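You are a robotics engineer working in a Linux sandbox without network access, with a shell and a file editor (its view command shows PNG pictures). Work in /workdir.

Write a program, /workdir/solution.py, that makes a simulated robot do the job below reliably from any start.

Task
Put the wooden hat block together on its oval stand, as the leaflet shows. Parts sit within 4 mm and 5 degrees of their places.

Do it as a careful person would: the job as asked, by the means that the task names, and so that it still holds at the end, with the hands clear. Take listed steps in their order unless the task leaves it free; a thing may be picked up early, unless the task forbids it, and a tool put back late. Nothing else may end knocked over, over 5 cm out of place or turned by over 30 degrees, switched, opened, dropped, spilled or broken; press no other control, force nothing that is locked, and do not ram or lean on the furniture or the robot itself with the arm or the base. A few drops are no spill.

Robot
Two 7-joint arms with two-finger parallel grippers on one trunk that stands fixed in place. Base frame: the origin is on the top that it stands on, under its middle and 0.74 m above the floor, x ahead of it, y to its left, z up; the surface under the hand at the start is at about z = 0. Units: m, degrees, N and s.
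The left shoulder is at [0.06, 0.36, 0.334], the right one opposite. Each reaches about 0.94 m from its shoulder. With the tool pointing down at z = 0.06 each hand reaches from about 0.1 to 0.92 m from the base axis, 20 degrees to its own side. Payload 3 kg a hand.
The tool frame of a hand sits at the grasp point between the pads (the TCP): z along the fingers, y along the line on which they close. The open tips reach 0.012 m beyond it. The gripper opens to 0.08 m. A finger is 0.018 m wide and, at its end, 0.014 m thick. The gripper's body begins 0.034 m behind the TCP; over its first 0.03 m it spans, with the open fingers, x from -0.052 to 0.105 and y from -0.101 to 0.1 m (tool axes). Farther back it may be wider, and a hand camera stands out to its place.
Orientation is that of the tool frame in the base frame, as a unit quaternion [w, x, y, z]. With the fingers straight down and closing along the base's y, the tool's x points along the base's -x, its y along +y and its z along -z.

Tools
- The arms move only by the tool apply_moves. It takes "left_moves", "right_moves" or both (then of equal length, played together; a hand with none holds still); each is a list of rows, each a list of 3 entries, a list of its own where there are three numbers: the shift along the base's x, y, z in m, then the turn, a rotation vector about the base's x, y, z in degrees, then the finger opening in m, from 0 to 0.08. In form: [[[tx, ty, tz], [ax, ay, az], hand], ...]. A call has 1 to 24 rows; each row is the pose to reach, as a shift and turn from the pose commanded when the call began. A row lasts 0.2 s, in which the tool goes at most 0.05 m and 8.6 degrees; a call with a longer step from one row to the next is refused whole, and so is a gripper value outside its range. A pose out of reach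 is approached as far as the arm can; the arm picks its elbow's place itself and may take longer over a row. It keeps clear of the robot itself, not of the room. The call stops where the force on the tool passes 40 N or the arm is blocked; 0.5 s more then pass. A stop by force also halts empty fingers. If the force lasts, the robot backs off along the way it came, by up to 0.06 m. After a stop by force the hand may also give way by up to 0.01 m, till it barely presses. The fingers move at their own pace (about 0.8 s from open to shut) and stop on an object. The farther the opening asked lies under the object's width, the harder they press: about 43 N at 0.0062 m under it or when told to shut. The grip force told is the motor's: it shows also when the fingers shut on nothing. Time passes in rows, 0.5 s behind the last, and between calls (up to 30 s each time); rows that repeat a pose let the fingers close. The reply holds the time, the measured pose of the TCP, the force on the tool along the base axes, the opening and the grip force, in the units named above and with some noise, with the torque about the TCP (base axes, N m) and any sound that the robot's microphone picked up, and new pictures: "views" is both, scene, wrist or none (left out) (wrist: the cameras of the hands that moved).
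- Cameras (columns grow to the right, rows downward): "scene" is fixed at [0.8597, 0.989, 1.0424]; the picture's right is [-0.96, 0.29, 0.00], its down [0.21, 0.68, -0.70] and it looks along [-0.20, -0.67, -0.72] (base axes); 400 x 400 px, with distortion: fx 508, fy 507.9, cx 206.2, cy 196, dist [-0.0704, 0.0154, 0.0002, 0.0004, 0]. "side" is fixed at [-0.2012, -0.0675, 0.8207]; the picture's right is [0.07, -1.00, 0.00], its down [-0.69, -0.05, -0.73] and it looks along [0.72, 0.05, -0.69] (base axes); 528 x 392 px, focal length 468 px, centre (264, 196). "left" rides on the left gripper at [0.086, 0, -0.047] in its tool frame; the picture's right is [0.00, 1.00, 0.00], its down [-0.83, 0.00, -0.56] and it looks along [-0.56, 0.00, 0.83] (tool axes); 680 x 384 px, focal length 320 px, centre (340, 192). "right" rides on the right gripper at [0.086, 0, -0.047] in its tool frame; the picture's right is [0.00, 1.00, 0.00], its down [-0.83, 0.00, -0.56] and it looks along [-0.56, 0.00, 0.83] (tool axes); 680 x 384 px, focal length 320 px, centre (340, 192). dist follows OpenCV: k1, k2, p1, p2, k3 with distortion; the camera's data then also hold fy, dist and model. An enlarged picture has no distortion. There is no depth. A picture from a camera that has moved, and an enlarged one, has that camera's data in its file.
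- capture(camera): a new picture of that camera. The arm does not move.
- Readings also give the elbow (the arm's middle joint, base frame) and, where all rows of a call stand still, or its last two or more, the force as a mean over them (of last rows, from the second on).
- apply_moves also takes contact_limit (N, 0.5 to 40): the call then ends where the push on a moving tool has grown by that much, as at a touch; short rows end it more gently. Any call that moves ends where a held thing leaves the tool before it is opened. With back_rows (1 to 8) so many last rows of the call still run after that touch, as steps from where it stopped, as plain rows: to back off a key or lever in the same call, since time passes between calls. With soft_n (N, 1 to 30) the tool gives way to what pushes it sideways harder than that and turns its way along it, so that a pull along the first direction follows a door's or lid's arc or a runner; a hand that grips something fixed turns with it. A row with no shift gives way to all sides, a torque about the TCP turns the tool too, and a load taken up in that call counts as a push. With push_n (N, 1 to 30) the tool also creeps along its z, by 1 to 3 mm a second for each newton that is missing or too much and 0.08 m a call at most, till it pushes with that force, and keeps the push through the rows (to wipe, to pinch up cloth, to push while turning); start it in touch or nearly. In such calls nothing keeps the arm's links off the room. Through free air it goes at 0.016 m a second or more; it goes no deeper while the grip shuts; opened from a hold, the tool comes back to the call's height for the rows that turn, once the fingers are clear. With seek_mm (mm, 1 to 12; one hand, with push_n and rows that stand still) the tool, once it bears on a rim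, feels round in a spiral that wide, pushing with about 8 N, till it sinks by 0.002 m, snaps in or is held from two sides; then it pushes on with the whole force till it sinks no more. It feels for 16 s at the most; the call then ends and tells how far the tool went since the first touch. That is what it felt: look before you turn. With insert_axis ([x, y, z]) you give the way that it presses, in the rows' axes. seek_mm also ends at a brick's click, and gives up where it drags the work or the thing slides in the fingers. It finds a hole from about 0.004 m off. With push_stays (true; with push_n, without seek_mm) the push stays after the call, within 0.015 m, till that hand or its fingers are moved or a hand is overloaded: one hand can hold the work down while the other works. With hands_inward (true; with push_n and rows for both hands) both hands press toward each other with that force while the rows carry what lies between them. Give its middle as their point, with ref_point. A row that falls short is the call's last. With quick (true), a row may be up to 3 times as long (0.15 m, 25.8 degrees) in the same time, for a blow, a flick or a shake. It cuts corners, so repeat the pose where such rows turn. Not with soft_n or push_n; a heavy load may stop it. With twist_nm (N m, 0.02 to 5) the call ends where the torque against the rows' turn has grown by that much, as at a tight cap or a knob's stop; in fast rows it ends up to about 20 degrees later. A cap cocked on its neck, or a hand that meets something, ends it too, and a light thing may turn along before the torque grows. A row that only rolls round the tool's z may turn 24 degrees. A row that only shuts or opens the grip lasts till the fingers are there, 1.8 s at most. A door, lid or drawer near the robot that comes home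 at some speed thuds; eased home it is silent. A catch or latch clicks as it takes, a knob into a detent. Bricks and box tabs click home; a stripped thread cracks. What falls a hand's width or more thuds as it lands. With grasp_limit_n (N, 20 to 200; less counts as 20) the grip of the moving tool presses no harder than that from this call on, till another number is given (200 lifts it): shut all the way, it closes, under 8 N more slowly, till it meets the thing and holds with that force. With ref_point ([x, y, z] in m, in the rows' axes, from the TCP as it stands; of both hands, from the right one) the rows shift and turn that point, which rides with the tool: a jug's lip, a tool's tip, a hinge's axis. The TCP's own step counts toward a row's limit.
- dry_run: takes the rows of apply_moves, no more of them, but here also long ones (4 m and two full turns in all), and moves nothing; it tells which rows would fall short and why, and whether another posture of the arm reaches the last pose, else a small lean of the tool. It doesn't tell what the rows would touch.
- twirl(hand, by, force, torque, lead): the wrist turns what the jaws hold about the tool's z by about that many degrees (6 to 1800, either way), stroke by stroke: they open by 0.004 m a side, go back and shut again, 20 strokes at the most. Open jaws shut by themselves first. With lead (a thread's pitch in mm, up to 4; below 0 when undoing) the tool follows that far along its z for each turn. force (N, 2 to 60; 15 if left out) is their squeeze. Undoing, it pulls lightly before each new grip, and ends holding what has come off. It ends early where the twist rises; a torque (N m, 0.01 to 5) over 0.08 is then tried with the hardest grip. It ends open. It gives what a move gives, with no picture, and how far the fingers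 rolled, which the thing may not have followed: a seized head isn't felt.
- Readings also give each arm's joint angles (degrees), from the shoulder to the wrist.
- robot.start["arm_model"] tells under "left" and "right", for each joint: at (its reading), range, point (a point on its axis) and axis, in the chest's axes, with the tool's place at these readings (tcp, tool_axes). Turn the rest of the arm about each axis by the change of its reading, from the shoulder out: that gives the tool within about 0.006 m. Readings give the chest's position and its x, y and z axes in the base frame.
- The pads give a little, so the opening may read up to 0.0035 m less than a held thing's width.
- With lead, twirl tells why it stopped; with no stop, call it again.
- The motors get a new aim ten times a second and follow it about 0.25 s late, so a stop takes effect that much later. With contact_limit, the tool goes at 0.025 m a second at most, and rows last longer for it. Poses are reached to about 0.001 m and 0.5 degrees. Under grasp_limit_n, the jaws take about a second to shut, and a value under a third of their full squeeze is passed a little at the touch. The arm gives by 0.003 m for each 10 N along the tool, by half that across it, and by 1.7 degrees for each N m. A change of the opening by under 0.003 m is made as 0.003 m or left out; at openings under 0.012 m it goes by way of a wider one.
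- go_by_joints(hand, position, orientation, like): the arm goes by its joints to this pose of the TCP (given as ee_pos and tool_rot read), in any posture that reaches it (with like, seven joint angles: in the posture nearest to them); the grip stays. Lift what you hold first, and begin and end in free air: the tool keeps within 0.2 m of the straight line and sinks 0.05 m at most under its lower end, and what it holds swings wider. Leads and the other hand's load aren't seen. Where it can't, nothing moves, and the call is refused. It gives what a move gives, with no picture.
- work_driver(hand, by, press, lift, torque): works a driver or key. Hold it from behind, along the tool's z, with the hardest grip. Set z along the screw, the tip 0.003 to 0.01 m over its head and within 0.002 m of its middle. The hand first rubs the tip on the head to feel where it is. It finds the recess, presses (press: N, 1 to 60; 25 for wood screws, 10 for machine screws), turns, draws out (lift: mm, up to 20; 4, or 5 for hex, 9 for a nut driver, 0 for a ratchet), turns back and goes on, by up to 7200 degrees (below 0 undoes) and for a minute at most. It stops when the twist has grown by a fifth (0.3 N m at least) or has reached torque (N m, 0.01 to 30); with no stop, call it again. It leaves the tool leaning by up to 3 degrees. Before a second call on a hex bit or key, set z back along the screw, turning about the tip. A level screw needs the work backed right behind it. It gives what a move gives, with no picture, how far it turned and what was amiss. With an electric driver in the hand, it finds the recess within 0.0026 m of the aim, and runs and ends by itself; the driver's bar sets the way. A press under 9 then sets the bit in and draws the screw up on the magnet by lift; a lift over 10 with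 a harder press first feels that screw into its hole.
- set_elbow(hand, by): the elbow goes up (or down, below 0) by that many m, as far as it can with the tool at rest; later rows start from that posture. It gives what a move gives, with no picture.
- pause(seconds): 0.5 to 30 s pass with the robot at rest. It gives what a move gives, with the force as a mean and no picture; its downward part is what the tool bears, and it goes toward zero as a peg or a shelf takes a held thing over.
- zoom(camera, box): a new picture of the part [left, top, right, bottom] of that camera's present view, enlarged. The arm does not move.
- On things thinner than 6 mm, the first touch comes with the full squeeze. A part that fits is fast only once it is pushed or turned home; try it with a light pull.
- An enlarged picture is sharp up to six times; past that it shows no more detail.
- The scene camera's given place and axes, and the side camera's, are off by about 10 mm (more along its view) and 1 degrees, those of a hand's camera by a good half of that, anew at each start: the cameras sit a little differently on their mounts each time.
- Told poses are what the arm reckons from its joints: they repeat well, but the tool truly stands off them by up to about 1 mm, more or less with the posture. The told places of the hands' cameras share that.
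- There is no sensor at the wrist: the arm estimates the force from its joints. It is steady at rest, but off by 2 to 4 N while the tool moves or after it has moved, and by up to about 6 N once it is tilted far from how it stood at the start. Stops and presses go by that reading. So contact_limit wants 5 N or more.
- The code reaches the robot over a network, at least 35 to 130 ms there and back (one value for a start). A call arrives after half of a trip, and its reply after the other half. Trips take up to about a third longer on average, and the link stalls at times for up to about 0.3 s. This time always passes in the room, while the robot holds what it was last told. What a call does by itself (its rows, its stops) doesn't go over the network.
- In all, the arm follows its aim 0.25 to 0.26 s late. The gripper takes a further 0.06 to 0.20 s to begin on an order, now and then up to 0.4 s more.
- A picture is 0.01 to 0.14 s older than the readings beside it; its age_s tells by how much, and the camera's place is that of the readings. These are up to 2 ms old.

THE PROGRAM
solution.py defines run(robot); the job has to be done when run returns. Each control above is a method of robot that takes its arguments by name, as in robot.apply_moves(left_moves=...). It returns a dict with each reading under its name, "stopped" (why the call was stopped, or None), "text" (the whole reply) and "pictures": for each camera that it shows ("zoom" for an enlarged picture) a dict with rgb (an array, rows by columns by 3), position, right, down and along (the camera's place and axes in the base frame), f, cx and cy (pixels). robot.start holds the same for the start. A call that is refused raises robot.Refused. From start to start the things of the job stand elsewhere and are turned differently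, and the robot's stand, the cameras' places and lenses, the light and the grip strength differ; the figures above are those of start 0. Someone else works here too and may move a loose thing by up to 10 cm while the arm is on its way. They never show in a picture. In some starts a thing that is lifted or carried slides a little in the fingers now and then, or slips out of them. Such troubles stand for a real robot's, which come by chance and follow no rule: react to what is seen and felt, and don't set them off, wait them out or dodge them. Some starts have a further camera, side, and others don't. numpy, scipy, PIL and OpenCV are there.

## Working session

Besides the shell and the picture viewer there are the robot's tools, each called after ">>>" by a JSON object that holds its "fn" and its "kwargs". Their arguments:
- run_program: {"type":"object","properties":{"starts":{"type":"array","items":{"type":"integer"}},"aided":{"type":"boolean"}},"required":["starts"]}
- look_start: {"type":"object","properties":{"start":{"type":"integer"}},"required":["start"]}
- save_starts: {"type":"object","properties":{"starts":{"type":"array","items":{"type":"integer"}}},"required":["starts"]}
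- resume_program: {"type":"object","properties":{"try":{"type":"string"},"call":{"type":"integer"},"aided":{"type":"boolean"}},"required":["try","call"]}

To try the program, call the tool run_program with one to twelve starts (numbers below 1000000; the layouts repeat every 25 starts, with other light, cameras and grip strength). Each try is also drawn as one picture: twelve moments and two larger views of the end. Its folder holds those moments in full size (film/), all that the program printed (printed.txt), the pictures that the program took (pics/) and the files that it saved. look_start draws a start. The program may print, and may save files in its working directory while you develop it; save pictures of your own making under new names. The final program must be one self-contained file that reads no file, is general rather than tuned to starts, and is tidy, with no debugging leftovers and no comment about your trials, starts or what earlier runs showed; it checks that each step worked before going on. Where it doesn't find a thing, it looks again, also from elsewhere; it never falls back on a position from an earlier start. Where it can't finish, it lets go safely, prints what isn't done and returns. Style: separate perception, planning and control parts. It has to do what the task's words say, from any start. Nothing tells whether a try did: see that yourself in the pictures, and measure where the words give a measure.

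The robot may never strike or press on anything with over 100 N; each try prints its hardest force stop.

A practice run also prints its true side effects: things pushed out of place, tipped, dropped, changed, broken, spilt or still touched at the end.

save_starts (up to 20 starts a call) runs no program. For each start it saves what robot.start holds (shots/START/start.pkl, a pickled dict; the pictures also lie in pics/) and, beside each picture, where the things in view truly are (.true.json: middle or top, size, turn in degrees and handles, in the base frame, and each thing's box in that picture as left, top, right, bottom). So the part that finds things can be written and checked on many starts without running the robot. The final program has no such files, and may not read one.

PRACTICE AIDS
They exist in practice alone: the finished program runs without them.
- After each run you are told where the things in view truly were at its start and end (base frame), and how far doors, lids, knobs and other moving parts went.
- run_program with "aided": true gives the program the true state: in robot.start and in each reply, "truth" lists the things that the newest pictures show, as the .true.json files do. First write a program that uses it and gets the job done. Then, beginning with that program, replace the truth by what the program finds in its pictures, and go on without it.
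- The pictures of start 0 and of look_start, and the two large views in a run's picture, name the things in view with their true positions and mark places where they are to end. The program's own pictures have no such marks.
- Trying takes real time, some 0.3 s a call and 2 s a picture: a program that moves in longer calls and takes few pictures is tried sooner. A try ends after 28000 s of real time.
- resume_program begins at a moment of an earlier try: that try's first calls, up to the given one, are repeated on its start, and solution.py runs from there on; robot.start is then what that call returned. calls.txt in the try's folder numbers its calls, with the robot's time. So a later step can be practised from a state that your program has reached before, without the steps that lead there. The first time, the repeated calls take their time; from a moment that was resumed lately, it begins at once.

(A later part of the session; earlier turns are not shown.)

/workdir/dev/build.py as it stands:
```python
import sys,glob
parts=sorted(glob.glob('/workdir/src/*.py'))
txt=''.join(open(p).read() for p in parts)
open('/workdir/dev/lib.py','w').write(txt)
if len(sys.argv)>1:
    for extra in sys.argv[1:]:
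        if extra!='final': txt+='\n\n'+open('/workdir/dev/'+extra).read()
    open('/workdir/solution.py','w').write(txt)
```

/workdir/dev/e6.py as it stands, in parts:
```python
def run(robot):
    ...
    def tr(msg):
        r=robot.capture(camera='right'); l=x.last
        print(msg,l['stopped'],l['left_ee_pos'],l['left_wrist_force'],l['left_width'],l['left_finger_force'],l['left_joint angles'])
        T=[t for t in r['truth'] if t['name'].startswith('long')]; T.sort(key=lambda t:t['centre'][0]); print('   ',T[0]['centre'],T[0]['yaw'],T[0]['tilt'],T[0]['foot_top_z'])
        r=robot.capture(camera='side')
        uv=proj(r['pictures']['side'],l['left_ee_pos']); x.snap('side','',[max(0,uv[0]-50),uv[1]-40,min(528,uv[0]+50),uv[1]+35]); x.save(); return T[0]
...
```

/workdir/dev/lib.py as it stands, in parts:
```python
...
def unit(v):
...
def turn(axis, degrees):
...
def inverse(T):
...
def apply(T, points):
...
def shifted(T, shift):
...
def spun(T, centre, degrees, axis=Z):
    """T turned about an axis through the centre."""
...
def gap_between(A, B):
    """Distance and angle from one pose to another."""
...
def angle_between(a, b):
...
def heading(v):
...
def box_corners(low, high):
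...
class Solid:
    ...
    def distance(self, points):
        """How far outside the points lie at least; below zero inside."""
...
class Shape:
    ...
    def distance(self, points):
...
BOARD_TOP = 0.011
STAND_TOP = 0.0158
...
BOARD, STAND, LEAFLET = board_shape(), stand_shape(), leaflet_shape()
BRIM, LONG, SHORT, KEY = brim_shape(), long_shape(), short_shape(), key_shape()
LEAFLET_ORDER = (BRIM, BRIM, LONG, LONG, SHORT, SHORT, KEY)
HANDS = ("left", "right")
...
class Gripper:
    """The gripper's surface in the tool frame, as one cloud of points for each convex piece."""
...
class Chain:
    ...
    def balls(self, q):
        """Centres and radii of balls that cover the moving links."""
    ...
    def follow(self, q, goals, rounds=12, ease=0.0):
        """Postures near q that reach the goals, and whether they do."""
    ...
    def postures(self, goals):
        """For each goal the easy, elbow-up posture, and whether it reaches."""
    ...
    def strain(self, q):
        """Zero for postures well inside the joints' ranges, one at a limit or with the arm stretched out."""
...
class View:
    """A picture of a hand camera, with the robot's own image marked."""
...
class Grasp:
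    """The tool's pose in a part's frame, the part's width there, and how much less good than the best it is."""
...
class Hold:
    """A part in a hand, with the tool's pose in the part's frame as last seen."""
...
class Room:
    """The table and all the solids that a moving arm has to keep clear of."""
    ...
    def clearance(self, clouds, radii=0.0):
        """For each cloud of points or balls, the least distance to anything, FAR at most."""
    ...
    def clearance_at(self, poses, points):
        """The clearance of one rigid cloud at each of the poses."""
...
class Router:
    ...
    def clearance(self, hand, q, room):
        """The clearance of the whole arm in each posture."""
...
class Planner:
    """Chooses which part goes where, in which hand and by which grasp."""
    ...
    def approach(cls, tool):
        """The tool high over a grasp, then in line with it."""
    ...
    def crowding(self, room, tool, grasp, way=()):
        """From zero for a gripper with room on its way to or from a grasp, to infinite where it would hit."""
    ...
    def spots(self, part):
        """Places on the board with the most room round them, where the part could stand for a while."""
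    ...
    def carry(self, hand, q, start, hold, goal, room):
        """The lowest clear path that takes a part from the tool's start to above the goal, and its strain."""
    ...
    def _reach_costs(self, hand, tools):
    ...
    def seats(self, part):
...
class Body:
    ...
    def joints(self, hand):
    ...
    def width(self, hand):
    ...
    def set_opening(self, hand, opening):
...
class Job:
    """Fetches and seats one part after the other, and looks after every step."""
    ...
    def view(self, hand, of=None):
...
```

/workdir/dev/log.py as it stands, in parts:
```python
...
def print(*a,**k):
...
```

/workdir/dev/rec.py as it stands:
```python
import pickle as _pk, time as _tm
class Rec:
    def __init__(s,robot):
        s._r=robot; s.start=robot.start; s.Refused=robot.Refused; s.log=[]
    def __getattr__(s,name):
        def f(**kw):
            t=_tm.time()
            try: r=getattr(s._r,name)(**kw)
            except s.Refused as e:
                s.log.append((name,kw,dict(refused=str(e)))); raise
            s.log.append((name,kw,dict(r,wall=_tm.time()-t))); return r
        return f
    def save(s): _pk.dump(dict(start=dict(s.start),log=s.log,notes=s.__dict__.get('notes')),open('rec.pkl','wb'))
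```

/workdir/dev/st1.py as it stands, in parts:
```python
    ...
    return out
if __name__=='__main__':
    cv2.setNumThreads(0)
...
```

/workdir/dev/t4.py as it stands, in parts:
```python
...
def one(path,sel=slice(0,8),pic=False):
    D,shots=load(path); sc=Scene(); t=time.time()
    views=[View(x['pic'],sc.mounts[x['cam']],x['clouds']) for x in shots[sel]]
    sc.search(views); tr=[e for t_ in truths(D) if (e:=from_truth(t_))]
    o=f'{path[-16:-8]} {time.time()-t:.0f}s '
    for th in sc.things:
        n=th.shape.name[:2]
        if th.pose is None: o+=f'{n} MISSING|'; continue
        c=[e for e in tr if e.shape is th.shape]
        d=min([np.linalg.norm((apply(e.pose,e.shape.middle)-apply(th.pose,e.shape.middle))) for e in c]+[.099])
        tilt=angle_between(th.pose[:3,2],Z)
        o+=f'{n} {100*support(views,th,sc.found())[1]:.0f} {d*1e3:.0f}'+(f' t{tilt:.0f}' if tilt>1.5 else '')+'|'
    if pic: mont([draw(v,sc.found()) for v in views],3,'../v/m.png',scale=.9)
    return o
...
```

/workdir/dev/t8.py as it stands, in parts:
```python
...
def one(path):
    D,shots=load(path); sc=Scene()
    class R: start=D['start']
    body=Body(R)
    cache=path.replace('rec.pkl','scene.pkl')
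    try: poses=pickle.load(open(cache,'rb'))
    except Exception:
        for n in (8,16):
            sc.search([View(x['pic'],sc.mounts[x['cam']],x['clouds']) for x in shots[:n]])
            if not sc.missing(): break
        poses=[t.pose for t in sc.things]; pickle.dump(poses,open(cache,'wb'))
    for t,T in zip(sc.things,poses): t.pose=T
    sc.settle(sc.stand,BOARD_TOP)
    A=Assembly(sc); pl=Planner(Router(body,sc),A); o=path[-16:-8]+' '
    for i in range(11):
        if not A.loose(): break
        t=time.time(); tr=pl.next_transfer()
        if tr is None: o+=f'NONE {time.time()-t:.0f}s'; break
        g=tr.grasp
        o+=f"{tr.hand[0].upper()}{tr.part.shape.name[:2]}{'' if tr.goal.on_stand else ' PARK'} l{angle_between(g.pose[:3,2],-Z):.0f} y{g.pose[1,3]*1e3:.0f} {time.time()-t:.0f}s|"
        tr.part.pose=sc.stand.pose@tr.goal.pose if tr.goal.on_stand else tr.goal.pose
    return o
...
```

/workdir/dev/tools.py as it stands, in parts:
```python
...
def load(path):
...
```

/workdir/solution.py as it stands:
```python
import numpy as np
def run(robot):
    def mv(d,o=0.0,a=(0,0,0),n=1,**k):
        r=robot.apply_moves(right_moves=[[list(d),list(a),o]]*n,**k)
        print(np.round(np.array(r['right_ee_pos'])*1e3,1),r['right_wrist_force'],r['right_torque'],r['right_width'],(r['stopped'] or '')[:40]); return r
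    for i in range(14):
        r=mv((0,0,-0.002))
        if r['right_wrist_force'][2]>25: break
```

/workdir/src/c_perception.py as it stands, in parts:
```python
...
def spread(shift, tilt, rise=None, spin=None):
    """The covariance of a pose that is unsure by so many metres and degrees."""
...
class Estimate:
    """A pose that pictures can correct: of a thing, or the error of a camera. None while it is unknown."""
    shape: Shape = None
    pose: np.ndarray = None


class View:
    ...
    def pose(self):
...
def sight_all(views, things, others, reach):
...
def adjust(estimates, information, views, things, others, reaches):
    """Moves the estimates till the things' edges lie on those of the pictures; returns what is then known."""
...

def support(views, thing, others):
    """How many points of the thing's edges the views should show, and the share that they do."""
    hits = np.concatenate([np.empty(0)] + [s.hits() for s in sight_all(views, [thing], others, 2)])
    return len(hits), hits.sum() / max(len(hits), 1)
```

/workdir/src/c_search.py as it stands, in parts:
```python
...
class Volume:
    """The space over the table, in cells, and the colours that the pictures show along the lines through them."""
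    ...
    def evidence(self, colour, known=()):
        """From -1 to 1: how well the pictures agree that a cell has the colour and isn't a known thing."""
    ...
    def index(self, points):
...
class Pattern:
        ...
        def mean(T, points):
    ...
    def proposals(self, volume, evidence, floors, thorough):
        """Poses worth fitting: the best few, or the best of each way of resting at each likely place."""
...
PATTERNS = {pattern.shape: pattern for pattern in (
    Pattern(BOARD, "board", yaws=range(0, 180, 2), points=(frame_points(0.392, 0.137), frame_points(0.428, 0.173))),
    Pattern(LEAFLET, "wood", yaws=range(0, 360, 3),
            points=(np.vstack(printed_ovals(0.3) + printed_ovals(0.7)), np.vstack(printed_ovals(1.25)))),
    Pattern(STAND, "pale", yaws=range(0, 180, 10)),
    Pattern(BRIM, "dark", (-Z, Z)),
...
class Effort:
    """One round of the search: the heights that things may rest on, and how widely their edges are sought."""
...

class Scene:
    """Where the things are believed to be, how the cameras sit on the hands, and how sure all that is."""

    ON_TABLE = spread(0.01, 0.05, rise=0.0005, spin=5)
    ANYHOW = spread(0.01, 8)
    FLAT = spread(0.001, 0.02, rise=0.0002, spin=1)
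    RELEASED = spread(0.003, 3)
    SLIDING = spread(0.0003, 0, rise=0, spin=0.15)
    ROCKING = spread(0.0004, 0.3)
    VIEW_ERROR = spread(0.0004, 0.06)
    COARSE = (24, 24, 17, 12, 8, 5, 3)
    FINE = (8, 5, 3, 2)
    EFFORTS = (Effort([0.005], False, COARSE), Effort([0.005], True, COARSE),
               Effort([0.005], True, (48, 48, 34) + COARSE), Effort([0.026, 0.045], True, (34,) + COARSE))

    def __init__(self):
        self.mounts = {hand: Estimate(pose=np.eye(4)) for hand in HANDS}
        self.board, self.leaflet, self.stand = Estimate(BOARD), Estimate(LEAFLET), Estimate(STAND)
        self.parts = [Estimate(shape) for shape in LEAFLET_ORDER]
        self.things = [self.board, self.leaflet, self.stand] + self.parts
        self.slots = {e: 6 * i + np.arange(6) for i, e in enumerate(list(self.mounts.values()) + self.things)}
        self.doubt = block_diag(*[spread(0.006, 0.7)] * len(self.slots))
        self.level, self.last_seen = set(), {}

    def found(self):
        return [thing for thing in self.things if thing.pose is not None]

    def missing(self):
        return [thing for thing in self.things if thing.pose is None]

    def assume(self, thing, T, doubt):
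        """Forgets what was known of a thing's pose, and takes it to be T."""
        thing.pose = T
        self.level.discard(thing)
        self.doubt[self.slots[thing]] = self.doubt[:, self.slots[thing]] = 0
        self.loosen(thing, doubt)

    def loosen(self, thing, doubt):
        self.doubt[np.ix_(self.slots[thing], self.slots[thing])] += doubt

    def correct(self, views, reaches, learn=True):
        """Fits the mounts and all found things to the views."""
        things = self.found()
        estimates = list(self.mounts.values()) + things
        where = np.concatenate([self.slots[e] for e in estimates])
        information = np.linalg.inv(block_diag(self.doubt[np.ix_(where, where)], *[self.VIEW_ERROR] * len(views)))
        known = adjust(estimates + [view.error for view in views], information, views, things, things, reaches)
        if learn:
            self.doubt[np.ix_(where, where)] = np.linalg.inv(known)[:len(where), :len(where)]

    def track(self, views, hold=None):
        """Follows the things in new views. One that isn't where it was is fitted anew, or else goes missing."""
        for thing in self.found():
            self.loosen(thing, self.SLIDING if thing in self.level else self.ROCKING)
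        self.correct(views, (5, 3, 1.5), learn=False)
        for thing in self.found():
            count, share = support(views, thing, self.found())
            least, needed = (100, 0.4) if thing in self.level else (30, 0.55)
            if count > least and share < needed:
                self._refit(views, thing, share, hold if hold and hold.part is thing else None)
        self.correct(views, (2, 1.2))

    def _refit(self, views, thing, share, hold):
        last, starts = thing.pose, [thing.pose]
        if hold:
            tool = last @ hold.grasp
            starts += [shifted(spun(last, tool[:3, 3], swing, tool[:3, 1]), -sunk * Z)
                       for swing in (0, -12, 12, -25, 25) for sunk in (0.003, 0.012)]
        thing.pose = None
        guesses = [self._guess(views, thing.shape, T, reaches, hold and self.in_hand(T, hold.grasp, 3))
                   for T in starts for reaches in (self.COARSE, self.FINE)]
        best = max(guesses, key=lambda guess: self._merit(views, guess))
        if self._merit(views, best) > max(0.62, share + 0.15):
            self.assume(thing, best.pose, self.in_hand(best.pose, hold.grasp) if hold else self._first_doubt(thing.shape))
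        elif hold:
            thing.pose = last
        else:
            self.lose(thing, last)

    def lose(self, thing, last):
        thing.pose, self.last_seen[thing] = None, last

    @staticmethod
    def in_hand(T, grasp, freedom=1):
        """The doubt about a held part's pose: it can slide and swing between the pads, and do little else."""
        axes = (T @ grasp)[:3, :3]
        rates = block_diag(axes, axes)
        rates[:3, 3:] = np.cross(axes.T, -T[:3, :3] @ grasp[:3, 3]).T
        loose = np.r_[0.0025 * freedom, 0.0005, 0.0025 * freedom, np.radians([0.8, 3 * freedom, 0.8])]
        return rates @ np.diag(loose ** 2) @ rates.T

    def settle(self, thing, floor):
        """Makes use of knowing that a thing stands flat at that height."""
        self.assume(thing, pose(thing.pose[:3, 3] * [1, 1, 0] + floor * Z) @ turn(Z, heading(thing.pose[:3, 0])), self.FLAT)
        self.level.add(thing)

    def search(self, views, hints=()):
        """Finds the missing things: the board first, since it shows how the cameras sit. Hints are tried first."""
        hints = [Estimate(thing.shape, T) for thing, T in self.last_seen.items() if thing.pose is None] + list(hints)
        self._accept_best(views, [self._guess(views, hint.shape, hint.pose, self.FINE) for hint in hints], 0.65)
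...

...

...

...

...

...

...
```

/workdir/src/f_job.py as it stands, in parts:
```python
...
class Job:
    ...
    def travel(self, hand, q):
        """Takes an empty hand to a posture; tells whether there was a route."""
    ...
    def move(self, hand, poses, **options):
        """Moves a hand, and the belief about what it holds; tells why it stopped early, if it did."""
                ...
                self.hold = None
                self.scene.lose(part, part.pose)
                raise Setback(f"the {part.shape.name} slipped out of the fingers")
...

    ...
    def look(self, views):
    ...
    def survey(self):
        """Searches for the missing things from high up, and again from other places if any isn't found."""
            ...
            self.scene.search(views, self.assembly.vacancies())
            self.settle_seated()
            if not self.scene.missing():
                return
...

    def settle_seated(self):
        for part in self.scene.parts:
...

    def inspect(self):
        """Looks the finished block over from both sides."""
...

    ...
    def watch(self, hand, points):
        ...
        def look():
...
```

```bash
cd /workdir; cp -r src dev/src_016; python - <<'E'
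p='src/c_perception.py'; s=open(p).read()
s=s.replace('''    """A pose that pictures can correct: of a thing, or the error of a camera. None while it is unknown."""
    shape: Shape = None
    pose: np.ndarray = None
''','''    """A pose that pictures can correct: of a thing, or the error of a camera. None while it is unknown."""
    shape: Shape = None
    pose: np.ndarray = None
    flat: bool = False
''')
s=s[:s.index('def support(')]+'''def support(views, thing, others):
    """How many points of the thing's edges the views should show, and the share that they do.

    Where it touches other parts, their edges would show as well, so its remaining edges have to bear it out.
    """
    sightings = sight_all(views, [thing], others, 2)
    if not sightings:
        return 0, 0.0
    hits = np.concatenate([s.hits() for s in sightings])
    points = apply(thing.pose, np.vstack([s.points for s in sightings]))
    own = np.ones(len(hits), bool)
    for part in others:
        if part is not thing and part.shape in LEAFLET_ORDER:
            own &= part.shape.distance(apply(inverse(part.pose), points)) > 0.004
    return len(hits), min(hits.mean(), (hits[own].sum() + 3) / (own.sum() + 3) + 0.1)
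'''
open(p,'w').write(s)

p='src/c_search.py'; s=open(p).read()
s=s[:s.index('class Scene:')]+'''class Scene:
    """Where the things are believed to be, how the cameras sit on the hands, and how sure all that is."""

    ANYHOW = spread(0.01, 8)
    FLAT = spread(0.01, 0.03, rise=0.0003, spin=8)
    RELEASED = spread(0.003, 3)
    SLIDING = spread(0.0003, 0, rise=0, spin=0.15)
    ROCKING = spread(0.0004, 0.3)
    VIEW_ERROR = spread(0.0004, 0.06)
    FLOORS = (0.0, BOARD_TOP, BOARD_TOP + STAND_TOP)
    COARSE = (24, 24, 17, 12, 8, 5, 3)
    FINE = (8, 5, 3, 2)
    EFFORTS = (Effort([0.005], False, COARSE), Effort([0.005], True, COARSE),
               Effort([0.005], True, (48, 48, 34) + COARSE), Effort([0.026, 0.045], True, (34,) + COARSE))

    def __init__(self):
        self.mounts = {hand: Estimate(pose=np.eye(4)) for hand in HANDS}
        self.board, self.leaflet, self.stand = Estimate(BOARD), Estimate(LEAFLET), Estimate(STAND)
        self.parts = [Estimate(shape) for shape in LEAFLET_ORDER]
        self.things = [self.board, self.leaflet, self.stand] + self.parts
        self.slots = {e: 6 * i + np.arange(6) for i, e in enumerate(list(self.mounts.values()) + self.things)}
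        self.doubt = block_diag(*[spread(0.006, 0.7)] * len(self.slots))
        self.last_seen = {}

    def found(self):
        return [thing for thing in self.things if thing.pose is not None]

    def missing(self):
        return [thing for thing in self.things if thing.pose is None]

    def assume(self, thing, T, doubt, flat=False):
        """Forgets what was known of a thing's pose, and takes it to be T."""
        thing.pose, thing.flat = T, flat
        self.doubt[self.slots[thing]] = self.doubt[:, self.slots[thing]] = 0
        self.loosen(thing, doubt)

    def adopt(self, thing, guess):
        self.assume(thing, guess.pose, self.FLAT if guess.flat else self.ANYHOW, guess.flat)

    def loosen(self, thing, doubt):
        self.doubt[np.ix_(self.slots[thing], self.slots[thing])] += doubt

    def lose(self, thing):
        thing.pose, self.last_seen[thing] = None, thing.pose

    @staticmethod
    def in_hand(T, grasp, freedom=1):
        """The doubt about a held part's pose: it can slide and swing between the pads, and do little else."""
        axes = (T @ grasp)[:3, :3]
        rates = block_diag(axes, axes)
        rates[:3, 3:] = np.cross(axes.T, -T[:3, :3] @ grasp[:3, 3]).T
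        loose = freedom * np.r_[0.0025, 0.0005, 0.0025, np.radians([0.8, 3, 0.8])]
        return rates @ np.diag(loose ** 2) @ rates.T

    def correct(self, views, reaches, learn=True):
        """Fits the mounts and all found things to the views."""
        things = self.found()
        estimates = list(self.mounts.values()) + things
        where = np.concatenate([self.slots[e] for e in estimates])
        information = np.linalg.inv(block_diag(self.doubt[np.ix_(where, where)], *[self.VIEW_ERROR] * len(views)))
        known = adjust(estimates + [view.error for view in views], information, views, things, things, reaches)
        if learn:
            self.doubt[np.ix_(where, where)] = np.linalg.inv(known)[:len(where), :len(where)]

    # Keeping track

    def track(self, views, hold=None):
        """Follows the things in new views. One that isn't where it was is fitted anew, or else goes missing."""
        for thing in self.found():
            self.loosen(thing, self.SLIDING if thing.flat else self.ROCKING)
        self.correct(views, (5, 3, 1.5), learn=False)
        for thing in self.found():
            count, share = support(views, thing, self.found())
            if hold and hold.part is thing:
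                if share < 0.85:
                    self._refit_held(views, hold, share)
            elif count > (100 if thing is self.stand else 40) and (share < 0.7 or not thing.flat):
                self._refit(views, thing, share)
        self.correct(views, (2, 1.2))

    def _refit(self, views, thing, share):
        last, thing.pose = thing.pose, None
        guesses = [guess for reaches in (self.COARSE, self.FINE) for guess in self._guesses(views, thing.shape, last, reaches)]
        best = max(guesses, key=lambda guess: self._merit(views, guess))
        merit, settles = self._merit(views, best), best.flat and not thing.flat and gap_between(last, best.pose)[0] < 0.004
        thing.pose = last
        if merit > max(0.62, share + (-0.05 if settles else 0.12)):
            self.adopt(thing, best)
        elif share < (0.25 if thing is self.stand else 0.36):
            self.lose(thing)

    def _refit_held(self, views, hold, share):
        part, last, tool = hold.part, hold.part.pose, hold.part.pose @ hold.grasp
        starts = [last] + [shifted(spun(tool @ inverse(hold.planned.pose), tool[:3, 3], swing, tool[:3, 1]), -sunk * Z)
                           for swing in (0, -12, 12, -25, 25) for sunk in (0.002, 0.012)]
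        part.pose = None
        guesses = [self._fitted(views, Estimate(part.shape, T), self.in_hand(T, hold.grasp, freedom), reaches)
                   for T in starts for freedom, reaches in ((5, self.COARSE), (2, self.FINE))]
        best = max(guesses, key=lambda guess: self._merit(views, guess))
        better = self._merit(views, best) > max(0.55, share + 0.04)
        part.pose = last
        if better:
            self.assume(part, best.pose, self.in_hand(best.pose, hold.grasp))

    # Searching

    def search(self, views, hints=()):
        """Finds the missing things: the board first, since it shows how the cameras sit. Hints are tried first."""
        hints = [Estimate(thing.shape, T) for thing, T in self.last_seen.items() if thing.pose is None] + list(hints)
        self._accept_best(views, [g for hint in hints for g in self._guesses(views, hint.shape, hint.pose, self.FINE)], 0.68)
        if self.board.pose is None:
            guesses = self._candidates(Volume(views), [BOARD], self.EFFORTS[0])
            if not guesses:
                return
            self.adopt(self.board, max(guesses, key=lambda guess: self._merit(views, guess)))
            self.correct(views, self.COARSE, learn=False)
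        volume = Volume(views) if self.missing() else None
        for effort in self.EFFORTS:
            for shapes in ((STAND, BRIM), (LEAFLET,), (LONG,), (KEY, SHORT)):
                shapes = [shape for shape in shapes if any(thing.shape is shape for thing in self.missing())]
                self._accept_best(views, self._candidates(volume, shapes, effort), 0.6 if LEAFLET in shapes else 0.68)
        self.correct(views, (5, 2))

    def _candidates(self, volume, shapes, effort):
        known = [thing for thing in self.found() if thing is not self.board]
        guesses = []
        for shape in shapes:
            pattern, floors = PATTERNS[shape], [0.0] if shape in (BOARD, LEAFLET) else effort.floors
            for T in pattern.proposals(volume, volume.evidence(pattern.colour, known), floors, effort.thorough):
                guesses += self._guesses(volume.views, shape, T, effort.reaches)
        return guesses

    def _fitted(self, views, guess, doubt, reaches):
        adjust([guess], np.linalg.inv(doubt), views, [guess], self.found(), reaches)
        return guess

    def _guesses(self, views, shape, T, reaches):
        """A thing of that shape, drawn from T to the pictures' edges; if about upright, also flat on each floor near it."""
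        def flat_on(floor, start):
            return Estimate(shape, pose([*start[:2, 3], floor]) @ turn(Z, heading(start[:3, 0])), flat=True)

        if shape in (BOARD, LEAFLET):
            return [self._fitted(views, flat_on(0.0, T), self.FLAT, reaches)]
        free = self._fitted(views, Estimate(shape, T), self.ANYHOW, reaches)
        return [free] + [self._fitted(views, flat_on(floor, free.pose), self.FLAT, self.FINE) for floor in self.FLOORS
                         if angle_between(free.pose[:3, 2], Z) < 8 and abs(free.pose[2, 3] - floor) < 0.007]

    def _merit(self, views, guess):
        """The share of a guess's edges that the pictures show; nothing where it runs into another thing."""
        points = apply(guess.pose, np.vstack([guess.shape.skin, guess.shape.core]))
        depths = [thing.shape.distance(apply(inverse(thing.pose), points)).min() for thing in self.found()]
        if min(depths + [points[:, 2].min()]) < -0.005:
            return 0.0
        count, share = support(views, guess, self.found())
        return (share + 0.04 * guess.flat) * count / (count + 10)

    def _accept_best(self, views, guesses, needed):
        """Accepts guesses one by one, the best first, each judged among the things accepted before."""
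        while True:
            wanted = {thing.shape: thing for thing in self.missing()}
            merits = {guess: self._merit(views, guess) for guess in guesses if guess.shape in wanted}
            if max(merits.values(), default=0) < needed:
                return
            best = max(merits, key=merits.get)
            guesses = [guess for guess, merit in merits.items() if merit > 0.4 and guess is not best]
            self.adopt(wanted[best.shape], best)
            self.correct(views, (12, 8, 5), learn=False)
'''
open(p,'w').write(s)
E
python dev/build.py; cd dev; export OMP_NUM_THREADS=1 OPENBLAS_NUM_THREADS=1
sed -i "s/o+=f'{n} {100\*support(views,th,sc.found())\[1\]:.0f} {d\*1e3:.0f}'+(f' t{tilt:.0f}' if tilt>1.5 else '')+'|'/o+=f'{n}{100*support(views,th,sc.found())[1]:.0f}'+(f' d{d*1e3:.0f}' if .0025<d<.098 else '')+('' if th.flat else f' t{tilt:.0f} z{th.pose[2,3]*1e3:.0f}')+(' z0' if th.flat and th.pose[2,3]<.005 and n not in 'bo le' else '')+'|'/" t4.py; time python t4.py '011_start*' '012_start*' '016_start14' '016_start18'
```

```text
1_start0 10s bo98|le87|st89|br81|br82|lo97|lo98|sh91|sh95|ke84 t88 z24|
1_start1 15s bo98|le84|st89|br81|br86|lo92 t89 z23|lo96|sh88 d3|sh89|ke91|
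_start10 10s bo98 d3|le86|st89|br84|br83|lo96|lo97|sh87|sh90|ke92|
_start11 10s bo97|le83|st87|br82|br80|lo95 t8 z11|lo95|sh79|sh92|ke82|
1_start2 9s bo97|le87|st89|br86 t5 z10|br84|lo91|lo95|sh86|sh95 t1 z13|ke87|
1_start3 9s bo97|le86|st89|br81|br83|lo90 t8 z4|lo94|sh90|sh88|ke90 t15 z11|
1_start4 10s bo98|le86|st89|br84|br84|lo94|lo98|sh89|sh94|ke94|
1_start5 9s bo98|le86|st90|br82|br85|lo94|lo95|sh93|sh90|ke89|
1_start6 10s bo99|le85|st89|br81|br84|lo93 t7 z11|lo95|sh86|sh90|ke90|
1_start7 9s bo98|le87|st86|br85|br85|lo95 t1 z12|lo97 t0 z13|sh93|sh90 t0 z13|ke91|
1_start8 9s bo98|le87|st89|br88|br87|lo93 t89 z24|lo94|sh91|sh91|ke88|
1_start9 9s bo97|le85|st87|br85 t4 z11|br84|lo94|lo97|sh93|sh91|ke87 t89 z24|
_start12 9s bo97|le88|st84|br77 t10 z11|br79|lo92|lo95 t8 z10|sh84|sh80|ke88|
_start13 8s bo98|le90|st87|br81 t4 z10|br79|lo95|lo95|sh83|sh91|ke92|
_start15 8s bo98|le69|st89|br85|br88|lo92|lo96 t1 z13|sh94|sh95|ke92|
_start16 8s bo98|le90|st87|br82|br83|lo94 t6 z9|lo93|sh87|sh92|ke90 t88 z23|
_start17 9s bo99|le88|st89|br82|br83|lo94 z0|lo96|sh91|sh95|ke96|
_start19 14s bo98 d3|le89|st85|br80|br82|lo92|lo95|sh89|sh86|ke88 t87 z23|
_start21 8s bo98|le90|st87|br81|br83|lo96|lo98|sh82|sh88|ke90 t89 z23|
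_start22 9s bo99 d3|le87|st89|br82|br86|lo97|lo97|sh90|sh95|ke96|
_start23 8s bo98 d3|le90|st84|br77|br78|lo96 t7 z11|lo97|sh84 d3 t0 z13|sh87|ke91|
_start26 10s bo98|le82|st89|br83|br85|lo87 d3 t88 z22|lo95|sh91|sh91|ke90|
_start14 12s bo98|le89|st86 t0 z12|br77|br80|lo93 t1 z13|lo95 t0 z13|sh87 t1 z13|sh89 t1 z13|ke87|
_start18 9s bo98|le88|st88|br82|br84|lo93|lo96|sh90|sh92|ke92|
real	2m0.080s
user	3m49.873s
sys	0m1.495s
```

```bash
cd /workdir; python - <<'E'
p='src/c_search.py'; s=open(p).read()
s=s.replace('''        free = self._fitted(views, Estimate(shape, T), self.ANYHOW, reaches)
        return [free] + [self._fitted(views, flat_on(floor, free.pose), self.FLAT, self.FINE) for floor in self.FLOORS
                         if angle_between(free.pose[:3, 2], Z) < 8 and abs(free.pose[2, 3] - floor) < 0.007]
''','''        free = self._fitted(views, Estimate(shape, T), self.ANYHOW, reaches)
        tilt, offsets = angle_between(free.pose[:3, 2], Z), np.abs(free.pose[2, 3] - self.FLOORS)
        flats = [self._fitted(views, flat_on(floor, free.pose), self.FLAT, self.FINE)
                 for floor in self.FLOORS[offsets < 0.007] if tilt < 8]
        return flats if tilt < 2 and offsets.min() < 0.0028 else [free] + flats
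''').replace("FLOORS = (0.0, BOARD_TOP, BOARD_TOP + STAND_TOP)","FLOORS = np.array([0.0, BOARD_TOP, BOARD_TOP + STAND_TOP])")
open(p,'w').write(s)
E
python dev/build.py; cd dev; export OMP_NUM_THREADS=1; cat > sc1.py <<'E'
from tools import *
def scene(s):
    path=f'../runs/{s}/rec.pkl'; D,shots=load(path)
    class R: start=D['start']
    job=Job(R)
    for t,T in zip(job.scene.things,pickle.load(open(path.replace('rec.pkl','scene.pkl'),'rb'))): t.pose=T
    return job
def entry(T,side,h,psi,flip,lean=45):
    floor=apply(T,LONG.corners)[:,2].min()
    u=turn(Z,psi)[:3,:3]@unit(side*T[:3,0]*[1,1,0]); p=apply(T,[side*.055,0,h]); p[2]=floor+.051
    zt=-u*np.sin(np.radians(lean))-Z*np.cos(np.radians(lean)); xt=flip*np.cross(Z,u)
    R=np.c_[xt,np.cross(zt,xt),zt]; G=Gripper.points(.08)
    for a in np.arange(.03,-.04,-.001):
        if LONG.distance(apply(inverse(T)@pose(p+(a-.001)*u,R),G)).min()<.0015: break
    return pose(p+a*u,R)
def iks(chain,T,n=40):
    rng=np.random.default_rng(0)
    q0=np.clip(chain.postures(T)[0][0]+rng.normal(size=(n,7))*[30,20,30,15,50,30,60],chain.low+5,chain.high-5); q0[0]=chain.postures(T)[0][0]
    q,ok=chain.follow(q0,np.tile(T,(n,1,1)),rounds=30,ease=.1); return q,ok
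if __name__=='__main__':
  for s in ('011_start1','011_start8'):
    job=scene(s); A=job.assembly
    part=[p for p in job.scene.parts if p.shape is LONG and p.pose[2,2]<.5][0]
    for p,seat in zip(job.scene.parts[:2],A.seats[BRIM]): p.pose=job.scene.stand.pose@seat.pose
    [p for p in job.scene.parts if p.shape is LONG and p is not part][0].pose=job.scene.stand.pose@A.seats[LONG][0].pose
    for hand in HANDS:
        room=job.router.room(hand,(part,),True); ch=job.body.chains[hand]
        for side,flip,psi in itertools.product((1,-1),(1,-1),(-20,0,20)):
            E=entry(part.pose,side,.055,psi,flip)
            g=Room([t for t in job.scene.found() if t is not part]).clearance_at(E@Planner.BACK_OFF,Gripper.points(.08)).min()
            if g<.001: continue
            q,ok=iks(ch,E); cl=room.clearance(*ch.balls(q)); st=np.where(ok&(cl>.005),ch.strain(q),9); i=st.argmin()
            if st[i]<9: print(s[-6:],hand,'from',(-E[:2,2]).round(1),'cam on','dome' if E[:3,0]@part.pose[:3,2]>0 else 'foot',f'gap {g*1e3:.0f} strain {st[i]:.2f} (first {st[0]:.2f}) cl {cl[i]*1e3:.0f}',q[i].round())
E
python sc1.py
```

```text
start1 left from [0.2 0.7] cam on dome gap 2 strain 0.42 (first 0.43) cl 17 [ 12.  11. -11. 162.  67.  49. -82.]
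start1 left from [-0.   0.7] cam on dome gap 2 strain 0.63 (first 0.63) cl 17 [ 15.   9. -13. 167.  88.  47. -84.]
start1 left from [0.2 0.7] cam on foot gap 2 strain 0.43 (first 9.00) cl 17 [ -7.  11.   7. 163.  64.  46.  99.]
start1 left from [-0.   0.7] cam on foot gap 2 strain 0.49 (first 9.00) cl 17 [-78.  61.  62. 146. 149. -20.   8.]
start1 left from [-0.2  0.7] cam on foot gap 2 strain 0.30 (first 9.00) cl 17 [-84.  53.  65. 157. 143.  -3.  29.]
start1 left from [ 0.  -0.7] cam on foot gap 2 strain 0.00 (first 0.00) cl 17 [  52.   19.   -3.  147.  -33.   56. -102.]
start1 right from [ 0.  -0.7] cam on foot gap 2 strain 0.45 (first 9.00) cl 40 [ 36.  39.  29. 114. 135.  11. 100.]
start8 left from [0.3 0.6] cam on dome gap 4 strain 0.28 (first 0.30) cl 40 [-17.  12. -13. 160.  32.  54. -87.]
start8 left from [0.1 0.7] cam on dome gap 4 strain 0.45 (first 0.47) cl 40 [-22.  10. -12. 163.  47.  51. -85.]
start8 left from [-0.2  0.7] cam on dome gap 4 strain 0.64 (first 0.65) cl 40 [-26.   8. -11. 167.  63.  49. -85.]
start8 left from [0.3 0.6] cam on foot gap 4 strain 0.27 (first 0.35) cl 40 [-12.  12. -17. 159.  34.  54.  93.]
start8 left from [0.1 0.7] cam on foot gap 4 strain 0.45 (first 0.47) cl 40 [-18.  10. -16. 163.  48.  52.  95.]
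start8 left from [-0.2  0.7] cam on foot gap 4 strain 0.66 (first 9.00) cl 40 [-40.   8.   2. 167.  62.  47.  96.]
start8 left from [ 0.2 -0.7] cam on foot gap 4 strain 0.59 (first 0.62) cl 32 [  6.   9.  20. 166. -48.  51. -93.]
```

```bash
cd /workdir; cat > dev/x_sc.py <<'E'
def entry(T,side,h,psi,flip,lean=45):
    floor=apply(T,LONG.corners)[:,2].min()
    u=turn(Z,psi)[:3,:3]@unit(side*T[:3,0]*[1,1,0]); p=apply(T,[side*.055,0,h]); p[2]=max(floor,0)+.051
    zt=-u*np.sin(np.radians(lean))-Z*np.cos(np.radians(lean)); xt=flip*np.cross(Z,u)
    R=np.c_[xt,np.cross(zt,xt),zt]; G=Gripper.points(.08)
    for a in np.arange(.03,-.04,-.001):
        if LONG.distance(apply(inverse(T)@pose(p+(a-.001)*u,R),G)).min()<.0015: break
    return pose(p+a*u,R),u
def run(robot):
    robot=Rec(robot); robot.notes=[]
    job=Job(robot); b=job.body; job.survey()
    part=[p for p in job.scene.parts if p.shape is LONG and p.pose[2,2]<.5][0]
    def E():
        side=np.sign(part.pose[1,0])
        for flip in (1,-1):
            T,u=entry(part.pose,side,.058,0,flip)
            if T[:3,0]@part.pose[:3,2]>0: return T,u
    def rep(tag): print(tag,len(robot.log),(b.tool('left')[:3,3]*1e3).round(1),b.state['left_wrist_force'],b.width('left'))
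    T,u=E(); hover,ready=Planner.approach(T)
    print(job.travel('left',b.chains['left'].postures(hover)[0][0]))
    pts=apply(part.pose,box_corners(LONG.low-.05,LONG.high+.05)); print(job.watch('right',pts))
    job.look([job.view('left'),job.view('right',pts)]); T,u=E()
    print(b.move('left',[Planner.approach(T)[1]],contact_limit=12))
    job.look([job.view('left'),job.view('right',pts)]); T,u=E()
    print(b.move('left',[T],contact_limit=9)); rep('entry'); job.view('right',pts)
    print(b.move('left',[shifted(T,.03*unit(Z-u))],step=.008)); rep('rolled'); job.view('right',pts)
    b.set_opening('left',0.0); rep('shut'); job.view('right',pts)
    print(b.move('left',[shifted(b.tool('left'),.05*Z)],step=.008)); rep('lifted'); job.view('right',pts); job.view('left')
    robot.save()
E
sed -i 's/^        if self.scene.found():\n            self.track//' src/f_job.py; python - <<'E'
p='/workdir/src/f_job.py'; s=open(p).read()
s=s.replace("            self.settle_seated()\n","").replace("        self.settle_seated()\n","")
s=s[:s.index("    def settle_seated")]+s[s.index("    def inspect"):]
s=s.replace("self.scene.lose(part, part.pose)","self.scene.lose(part)")
open(p,'w').write(s)
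E
python dev/build.py rec.py x_sc.py
```

```text
(no output)
```

>>> {"fn": "run_program", "kwargs": {"starts": [8]}}

```text
start 8: the program ran to its end; ended at 63 s after 36 calls; force stops 0; side effects: hat side0 is still touched; picture: runs/018_start8/film.png
truly, at the start (base frame, m): oval block stand middle [0.512, 0.073, 0.03], turned 89.0 degrees; brim half middle [0.507, -0.135, 0.026], turned -91.0 degrees; brim half middle [0.502, -0.33, 0.026], turned 64.0 degrees; long crown piece middle [0.277, 0.379, 0.025], turned 84.0 degrees; long crown piece middle [0.465, 0.392, 0.063], turned 69.0 degrees; short crown piece middle [0.602, 0.261, 0.063], turned 93.0 degrees; short crown piece middle [0.634, 0.349, 0.063], turned 62.0 degrees; key piece middle [0.591, 0.46, 0.073], turned -103.0 degrees; hat board middle [0.512, 0.073, 0.006], turned 89.0 degrees
truly, at the end (base frame, m): oval block stand middle [0.512, 0.073, 0.03], turned 89.0 degrees; brim half middle [0.507, -0.135, 0.026], turned -91.0 degrees; brim half middle [0.502, -0.33, 0.026], turned 64.0 degrees; long crown piece middle [0.274, 0.346, 0.079], turned 85.0 degrees; long crown piece middle [0.465, 0.392, 0.063], turned 69.0 degrees; short crown piece middle [0.602, 0.261, 0.063], turned 93.0 degrees; short crown piece middle [0.634, 0.349, 0.063], turned 62.0 degrees; key piece middle [0.591, 0.46, 0.073], turned -103.0 degrees; leaflet middle [0.172, -0.011, 0.133], turned 91.0 degrees; hat board middle [0.512, 0.073, 0.006], turned 89.0 degrees
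True
True
None
None
entry 28 [273.7 414.1  52. ] [-0.3, 2.3, 1.0] 0.0799
None
rolled 30 [272.8 391.6  70.9] [-0.7, 2.8, -1.3] 0.0799
shut 32 [272.9 392.2  71.5] [-0.6, 2.3, -0.1] 0.0362
None
lifted 34 [272.5 391.4 121. ] [0.2, 1.3, -3.1] 0.0351
```

```bash
cd /workdir/dev; cat > pics.py <<'E'
from tools import *
import sys
D,shots=load(f'../runs/{sys.argv[1]}/rec.pkl'); a,b=int(sys.argv[2]),int(sys.argv[3]); H=int(sys.argv[4]) if len(sys.argv)>4 else 300
ims=[cv2.resize(i:=x['pic']['rgb'],None,fx=H/i.shape[0],fy=H/i.shape[0]) for x in shots if a<=x['call']<=b]
rows=[[]]
for i in ims:
    if sum(j.shape[1] for j in rows[-1])+i.shape[1]>1300: rows.append([])
    rows[-1].append(i)
from PIL import Image
Image.fromarray(np.vstack([np.pad(np.hstack(r),((0,0),(0,1300-sum(j.shape[1] for j in r)),(0,0))) for r in rows])).save('../v/m.png')
E
python pics.py 018_start8 29 40 330
```

```text
(no output)
```

View /workdir/v/m.png

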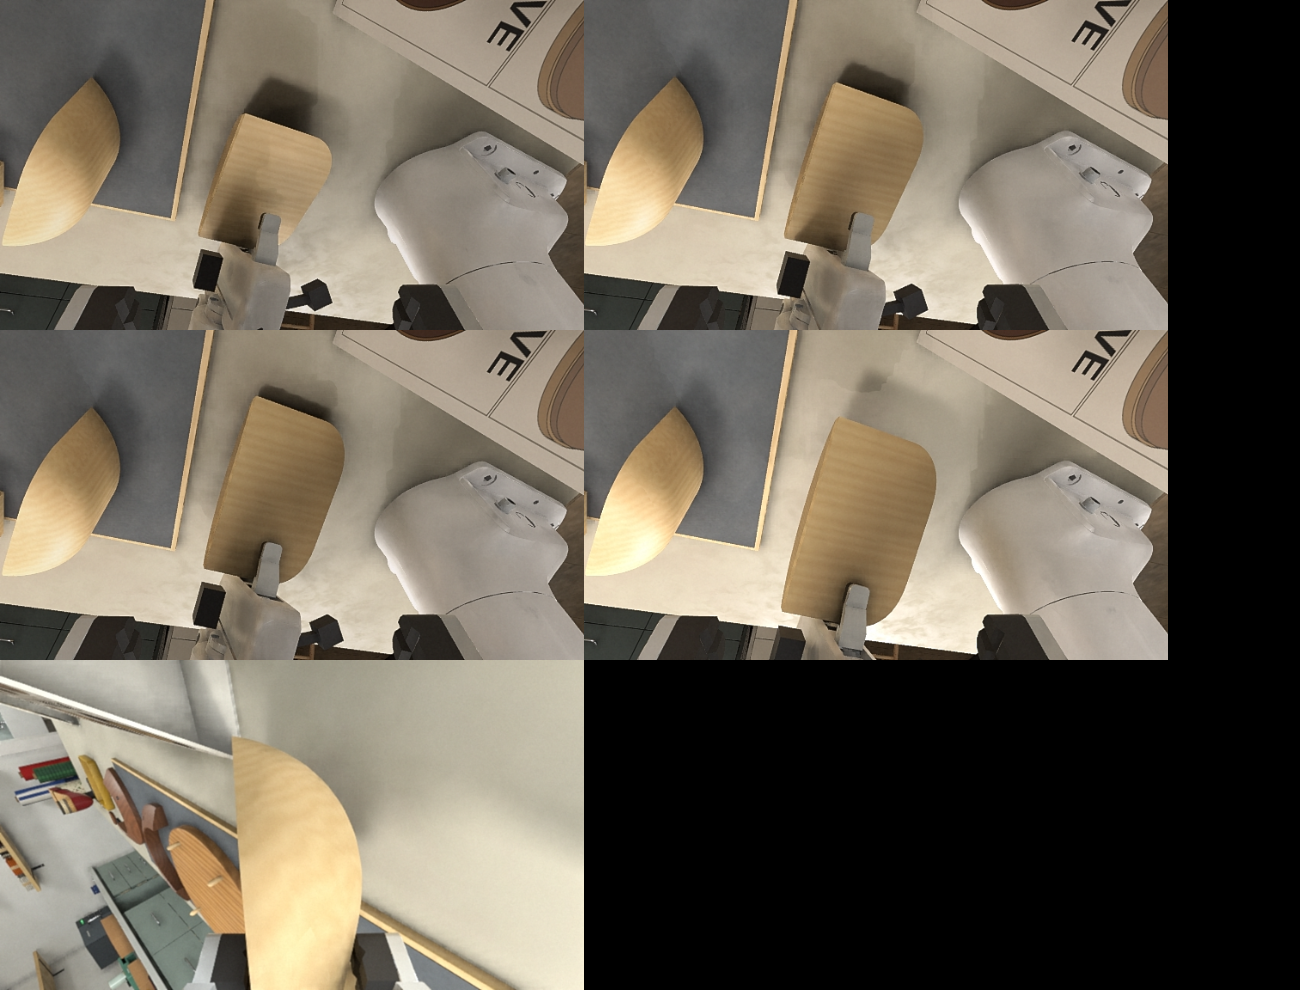

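```bash
cd /workdir/dev; export OMP_NUM_THREADS=1; cat > tmp_a.py <<'E'
from sc1 import *
D,shots=load('../runs/018_start8/rec.pkl'); job=scene('011_start8'); sc=job.scene
for _,_,r in D['log']: job.body.state={**job.body.state,**r}
part=[p for p in sc.parts if p.shape is LONG and p.pose[2,2]<.5][0]; T0=part.pose
views=[View(x['pic'],sc.mounts[x['cam']],x['clouds']) for x in shots[:8]]; sc.correct(views,(12,8,5,3,2)); T0=part.pose
views=[View(x['pic'],sc.mounts[x['cam']],x['clouds']) for x in shots[-2:]]
tool=job.body.tool('left'); side=np.sign(T0[1,0]); part.pose=None
G=pose((side*.066,-.008,.058),np.c_[Z,np.cross(-side*X,Z),-side*X])
g=sc._guesses(views,LONG,tool@inverse(G),sc.COARSE)[0]; print(side,support(views,g,sc.found()))
G=inverse(g.pose)@tool; print(G); part.pose=g.pose
print('palm gap',LONG.distance(apply(G,np.vstack(Gripper.BODY))).min())
A=job.assembly
for p,seat in zip(sc.parts[:2],A.seats[BRIM]): p.pose=sc.stand.pose@seat.pose
[p for p in sc.parts if p.shape is LONG and p is not part][0].pose=sc.stand.pose@A.seats[LONG][0].pose
hold=Hold('left',part,G,Grasp(G,.035,0)); room=job.router.room('left',(part,),True); P=job.planner
ch=job.body.chains['left']
for goal in P.spots(part):
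    way=A.way(goal)@G
    c=P.crowding(room,way[-1],hold.planned,way[:-1])
    if c<np.inf:
        s,path=P.carry('left',job.body.joints('left'),tool,hold,goal,room)
        if s<np.inf: print(goal.pose[:2,3],heading(way[-1][:3,2]).round(),round(c,2),round(s,2),P._reach_costs('left',way[-1:]))
E
python tmp_a.py
```

```text
1.0 (228, np.float64(0.9610361998348774))
[[ 0.01   0.19  -0.982  0.062]
 [ 0.013  0.982  0.19  -0.009]
 [ 1.    -0.014  0.008  0.058]
 [ 0.     0.     0.     1.   ]]
palm gap 0.006577402658251352
```

```bash
cd /workdir/dev; export OMP_NUM_THREADS=1; cat > tmp_a.py <<'E'
from sc1 import *
for s in ('011_start8','011_start1'):
  job=scene(s); sc=job.scene; A=job.assembly; P=job.planner; ch=job.body.chains['left']
  part=[p for p in sc.parts if p.shape is LONG and p.pose[2,2]<.5][0]; side=np.sign(part.pose[1,0])
  for p,seat in zip(sc.parts[:2],A.seats[BRIM]): p.pose=sc.stand.pose@seat.pose
  [p for p in sc.parts if p.shape is LONG and p is not part][0].pose=sc.stand.pose@A.seats[LONG][0].pose
  E=[E for f in (1,-1) if (E:=entry(part.pose,side,.06,0,f))[:3,0]@part.pose[:3,2]>0][0]
  tool=shifted(E,[0,-.02,.035]); q=ch.follow(ch.postures(P.approach(E)[0])[0][0],tool)[0][0]
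  G=pose((side*.062,-.009,.06),np.c_[Z,np.cross(-side*X,Z),-side*X])@turn(X,11*side)
  if G[1,2]<0: G=G@turn(X,-22*side)
  room=job.router.room('left',(part,),True); goals=P.spots(part)
  for pitch in (0,12,20,30):
    G2=G@turn(Y,-pitch); hold=Hold('left',part,G2,Grasp(G2,.035,0)); n=0; o=[]
    for goal in goals:
        way=A.way(goal)@G2
        c=P.crowding(room,way[-1],hold.planned,way[:-1])
        if c<np.inf:
            n+=1; st,path=P.carry('left',q,tool,hold,goal,room)
            if st<np.inf: o.append(f'{goal.pose[:2,3].round(2)} h{heading(way[-1][:3,2]):.0f} c{c:.1f} s{st:.2f} r{P._reach_costs("left",way[-1:])[0]:.1f}')
    print(s,pitch,round(G2[2,2],2),len(goals),n,len(o),o[:5])
E
python tmp_a.py
```

```text
011_start8 0 0.0 57 31 0 []
011_start8 12 -0.21 57 38 2 ['[0.46 0.35] h-71 c0.0 s0.79 r0.0', '[0.46 0.35] h-41 c0.0 s0.79 r0.1']
011_start8 20 -0.34 57 42 5 ['[ 0.48 -0.24] h-131 c0.0 s0.80 r0.0', '[0.46 0.35] h-71 c0.0 s0.79 r0.0', '[0.46 0.35] h-41 c0.0 s0.79 r0.2', '[ 0.45 -0.17] h-161 c0.3 s0.80 r0.9', '[ 0.56 -0.17] h-131 c0.3 s0.80 r0.0']
011_start8 30 -0.5 57 46 6 ['[ 0.56 -0.24] h-131 c0.0 s0.80 r0.3', '[0.46 0.35] h-71 c0.0 s0.79 r0.0', '[0.46 0.35] h-41 c0.0 s0.79 r0.3', '[ 0.45 -0.17] h-161 c0.0 s0.80 r0.0', '[ 0.56 -0.17] h-131 c0.0 s0.80 r0.0']
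011_start1 0 0.0 62 36 0 []
011_start1 12 -0.21 62 46 0 []
011_start1 20 -0.34 62 47 0 []
011_start1 30 -0.5 62 49 0 []
```

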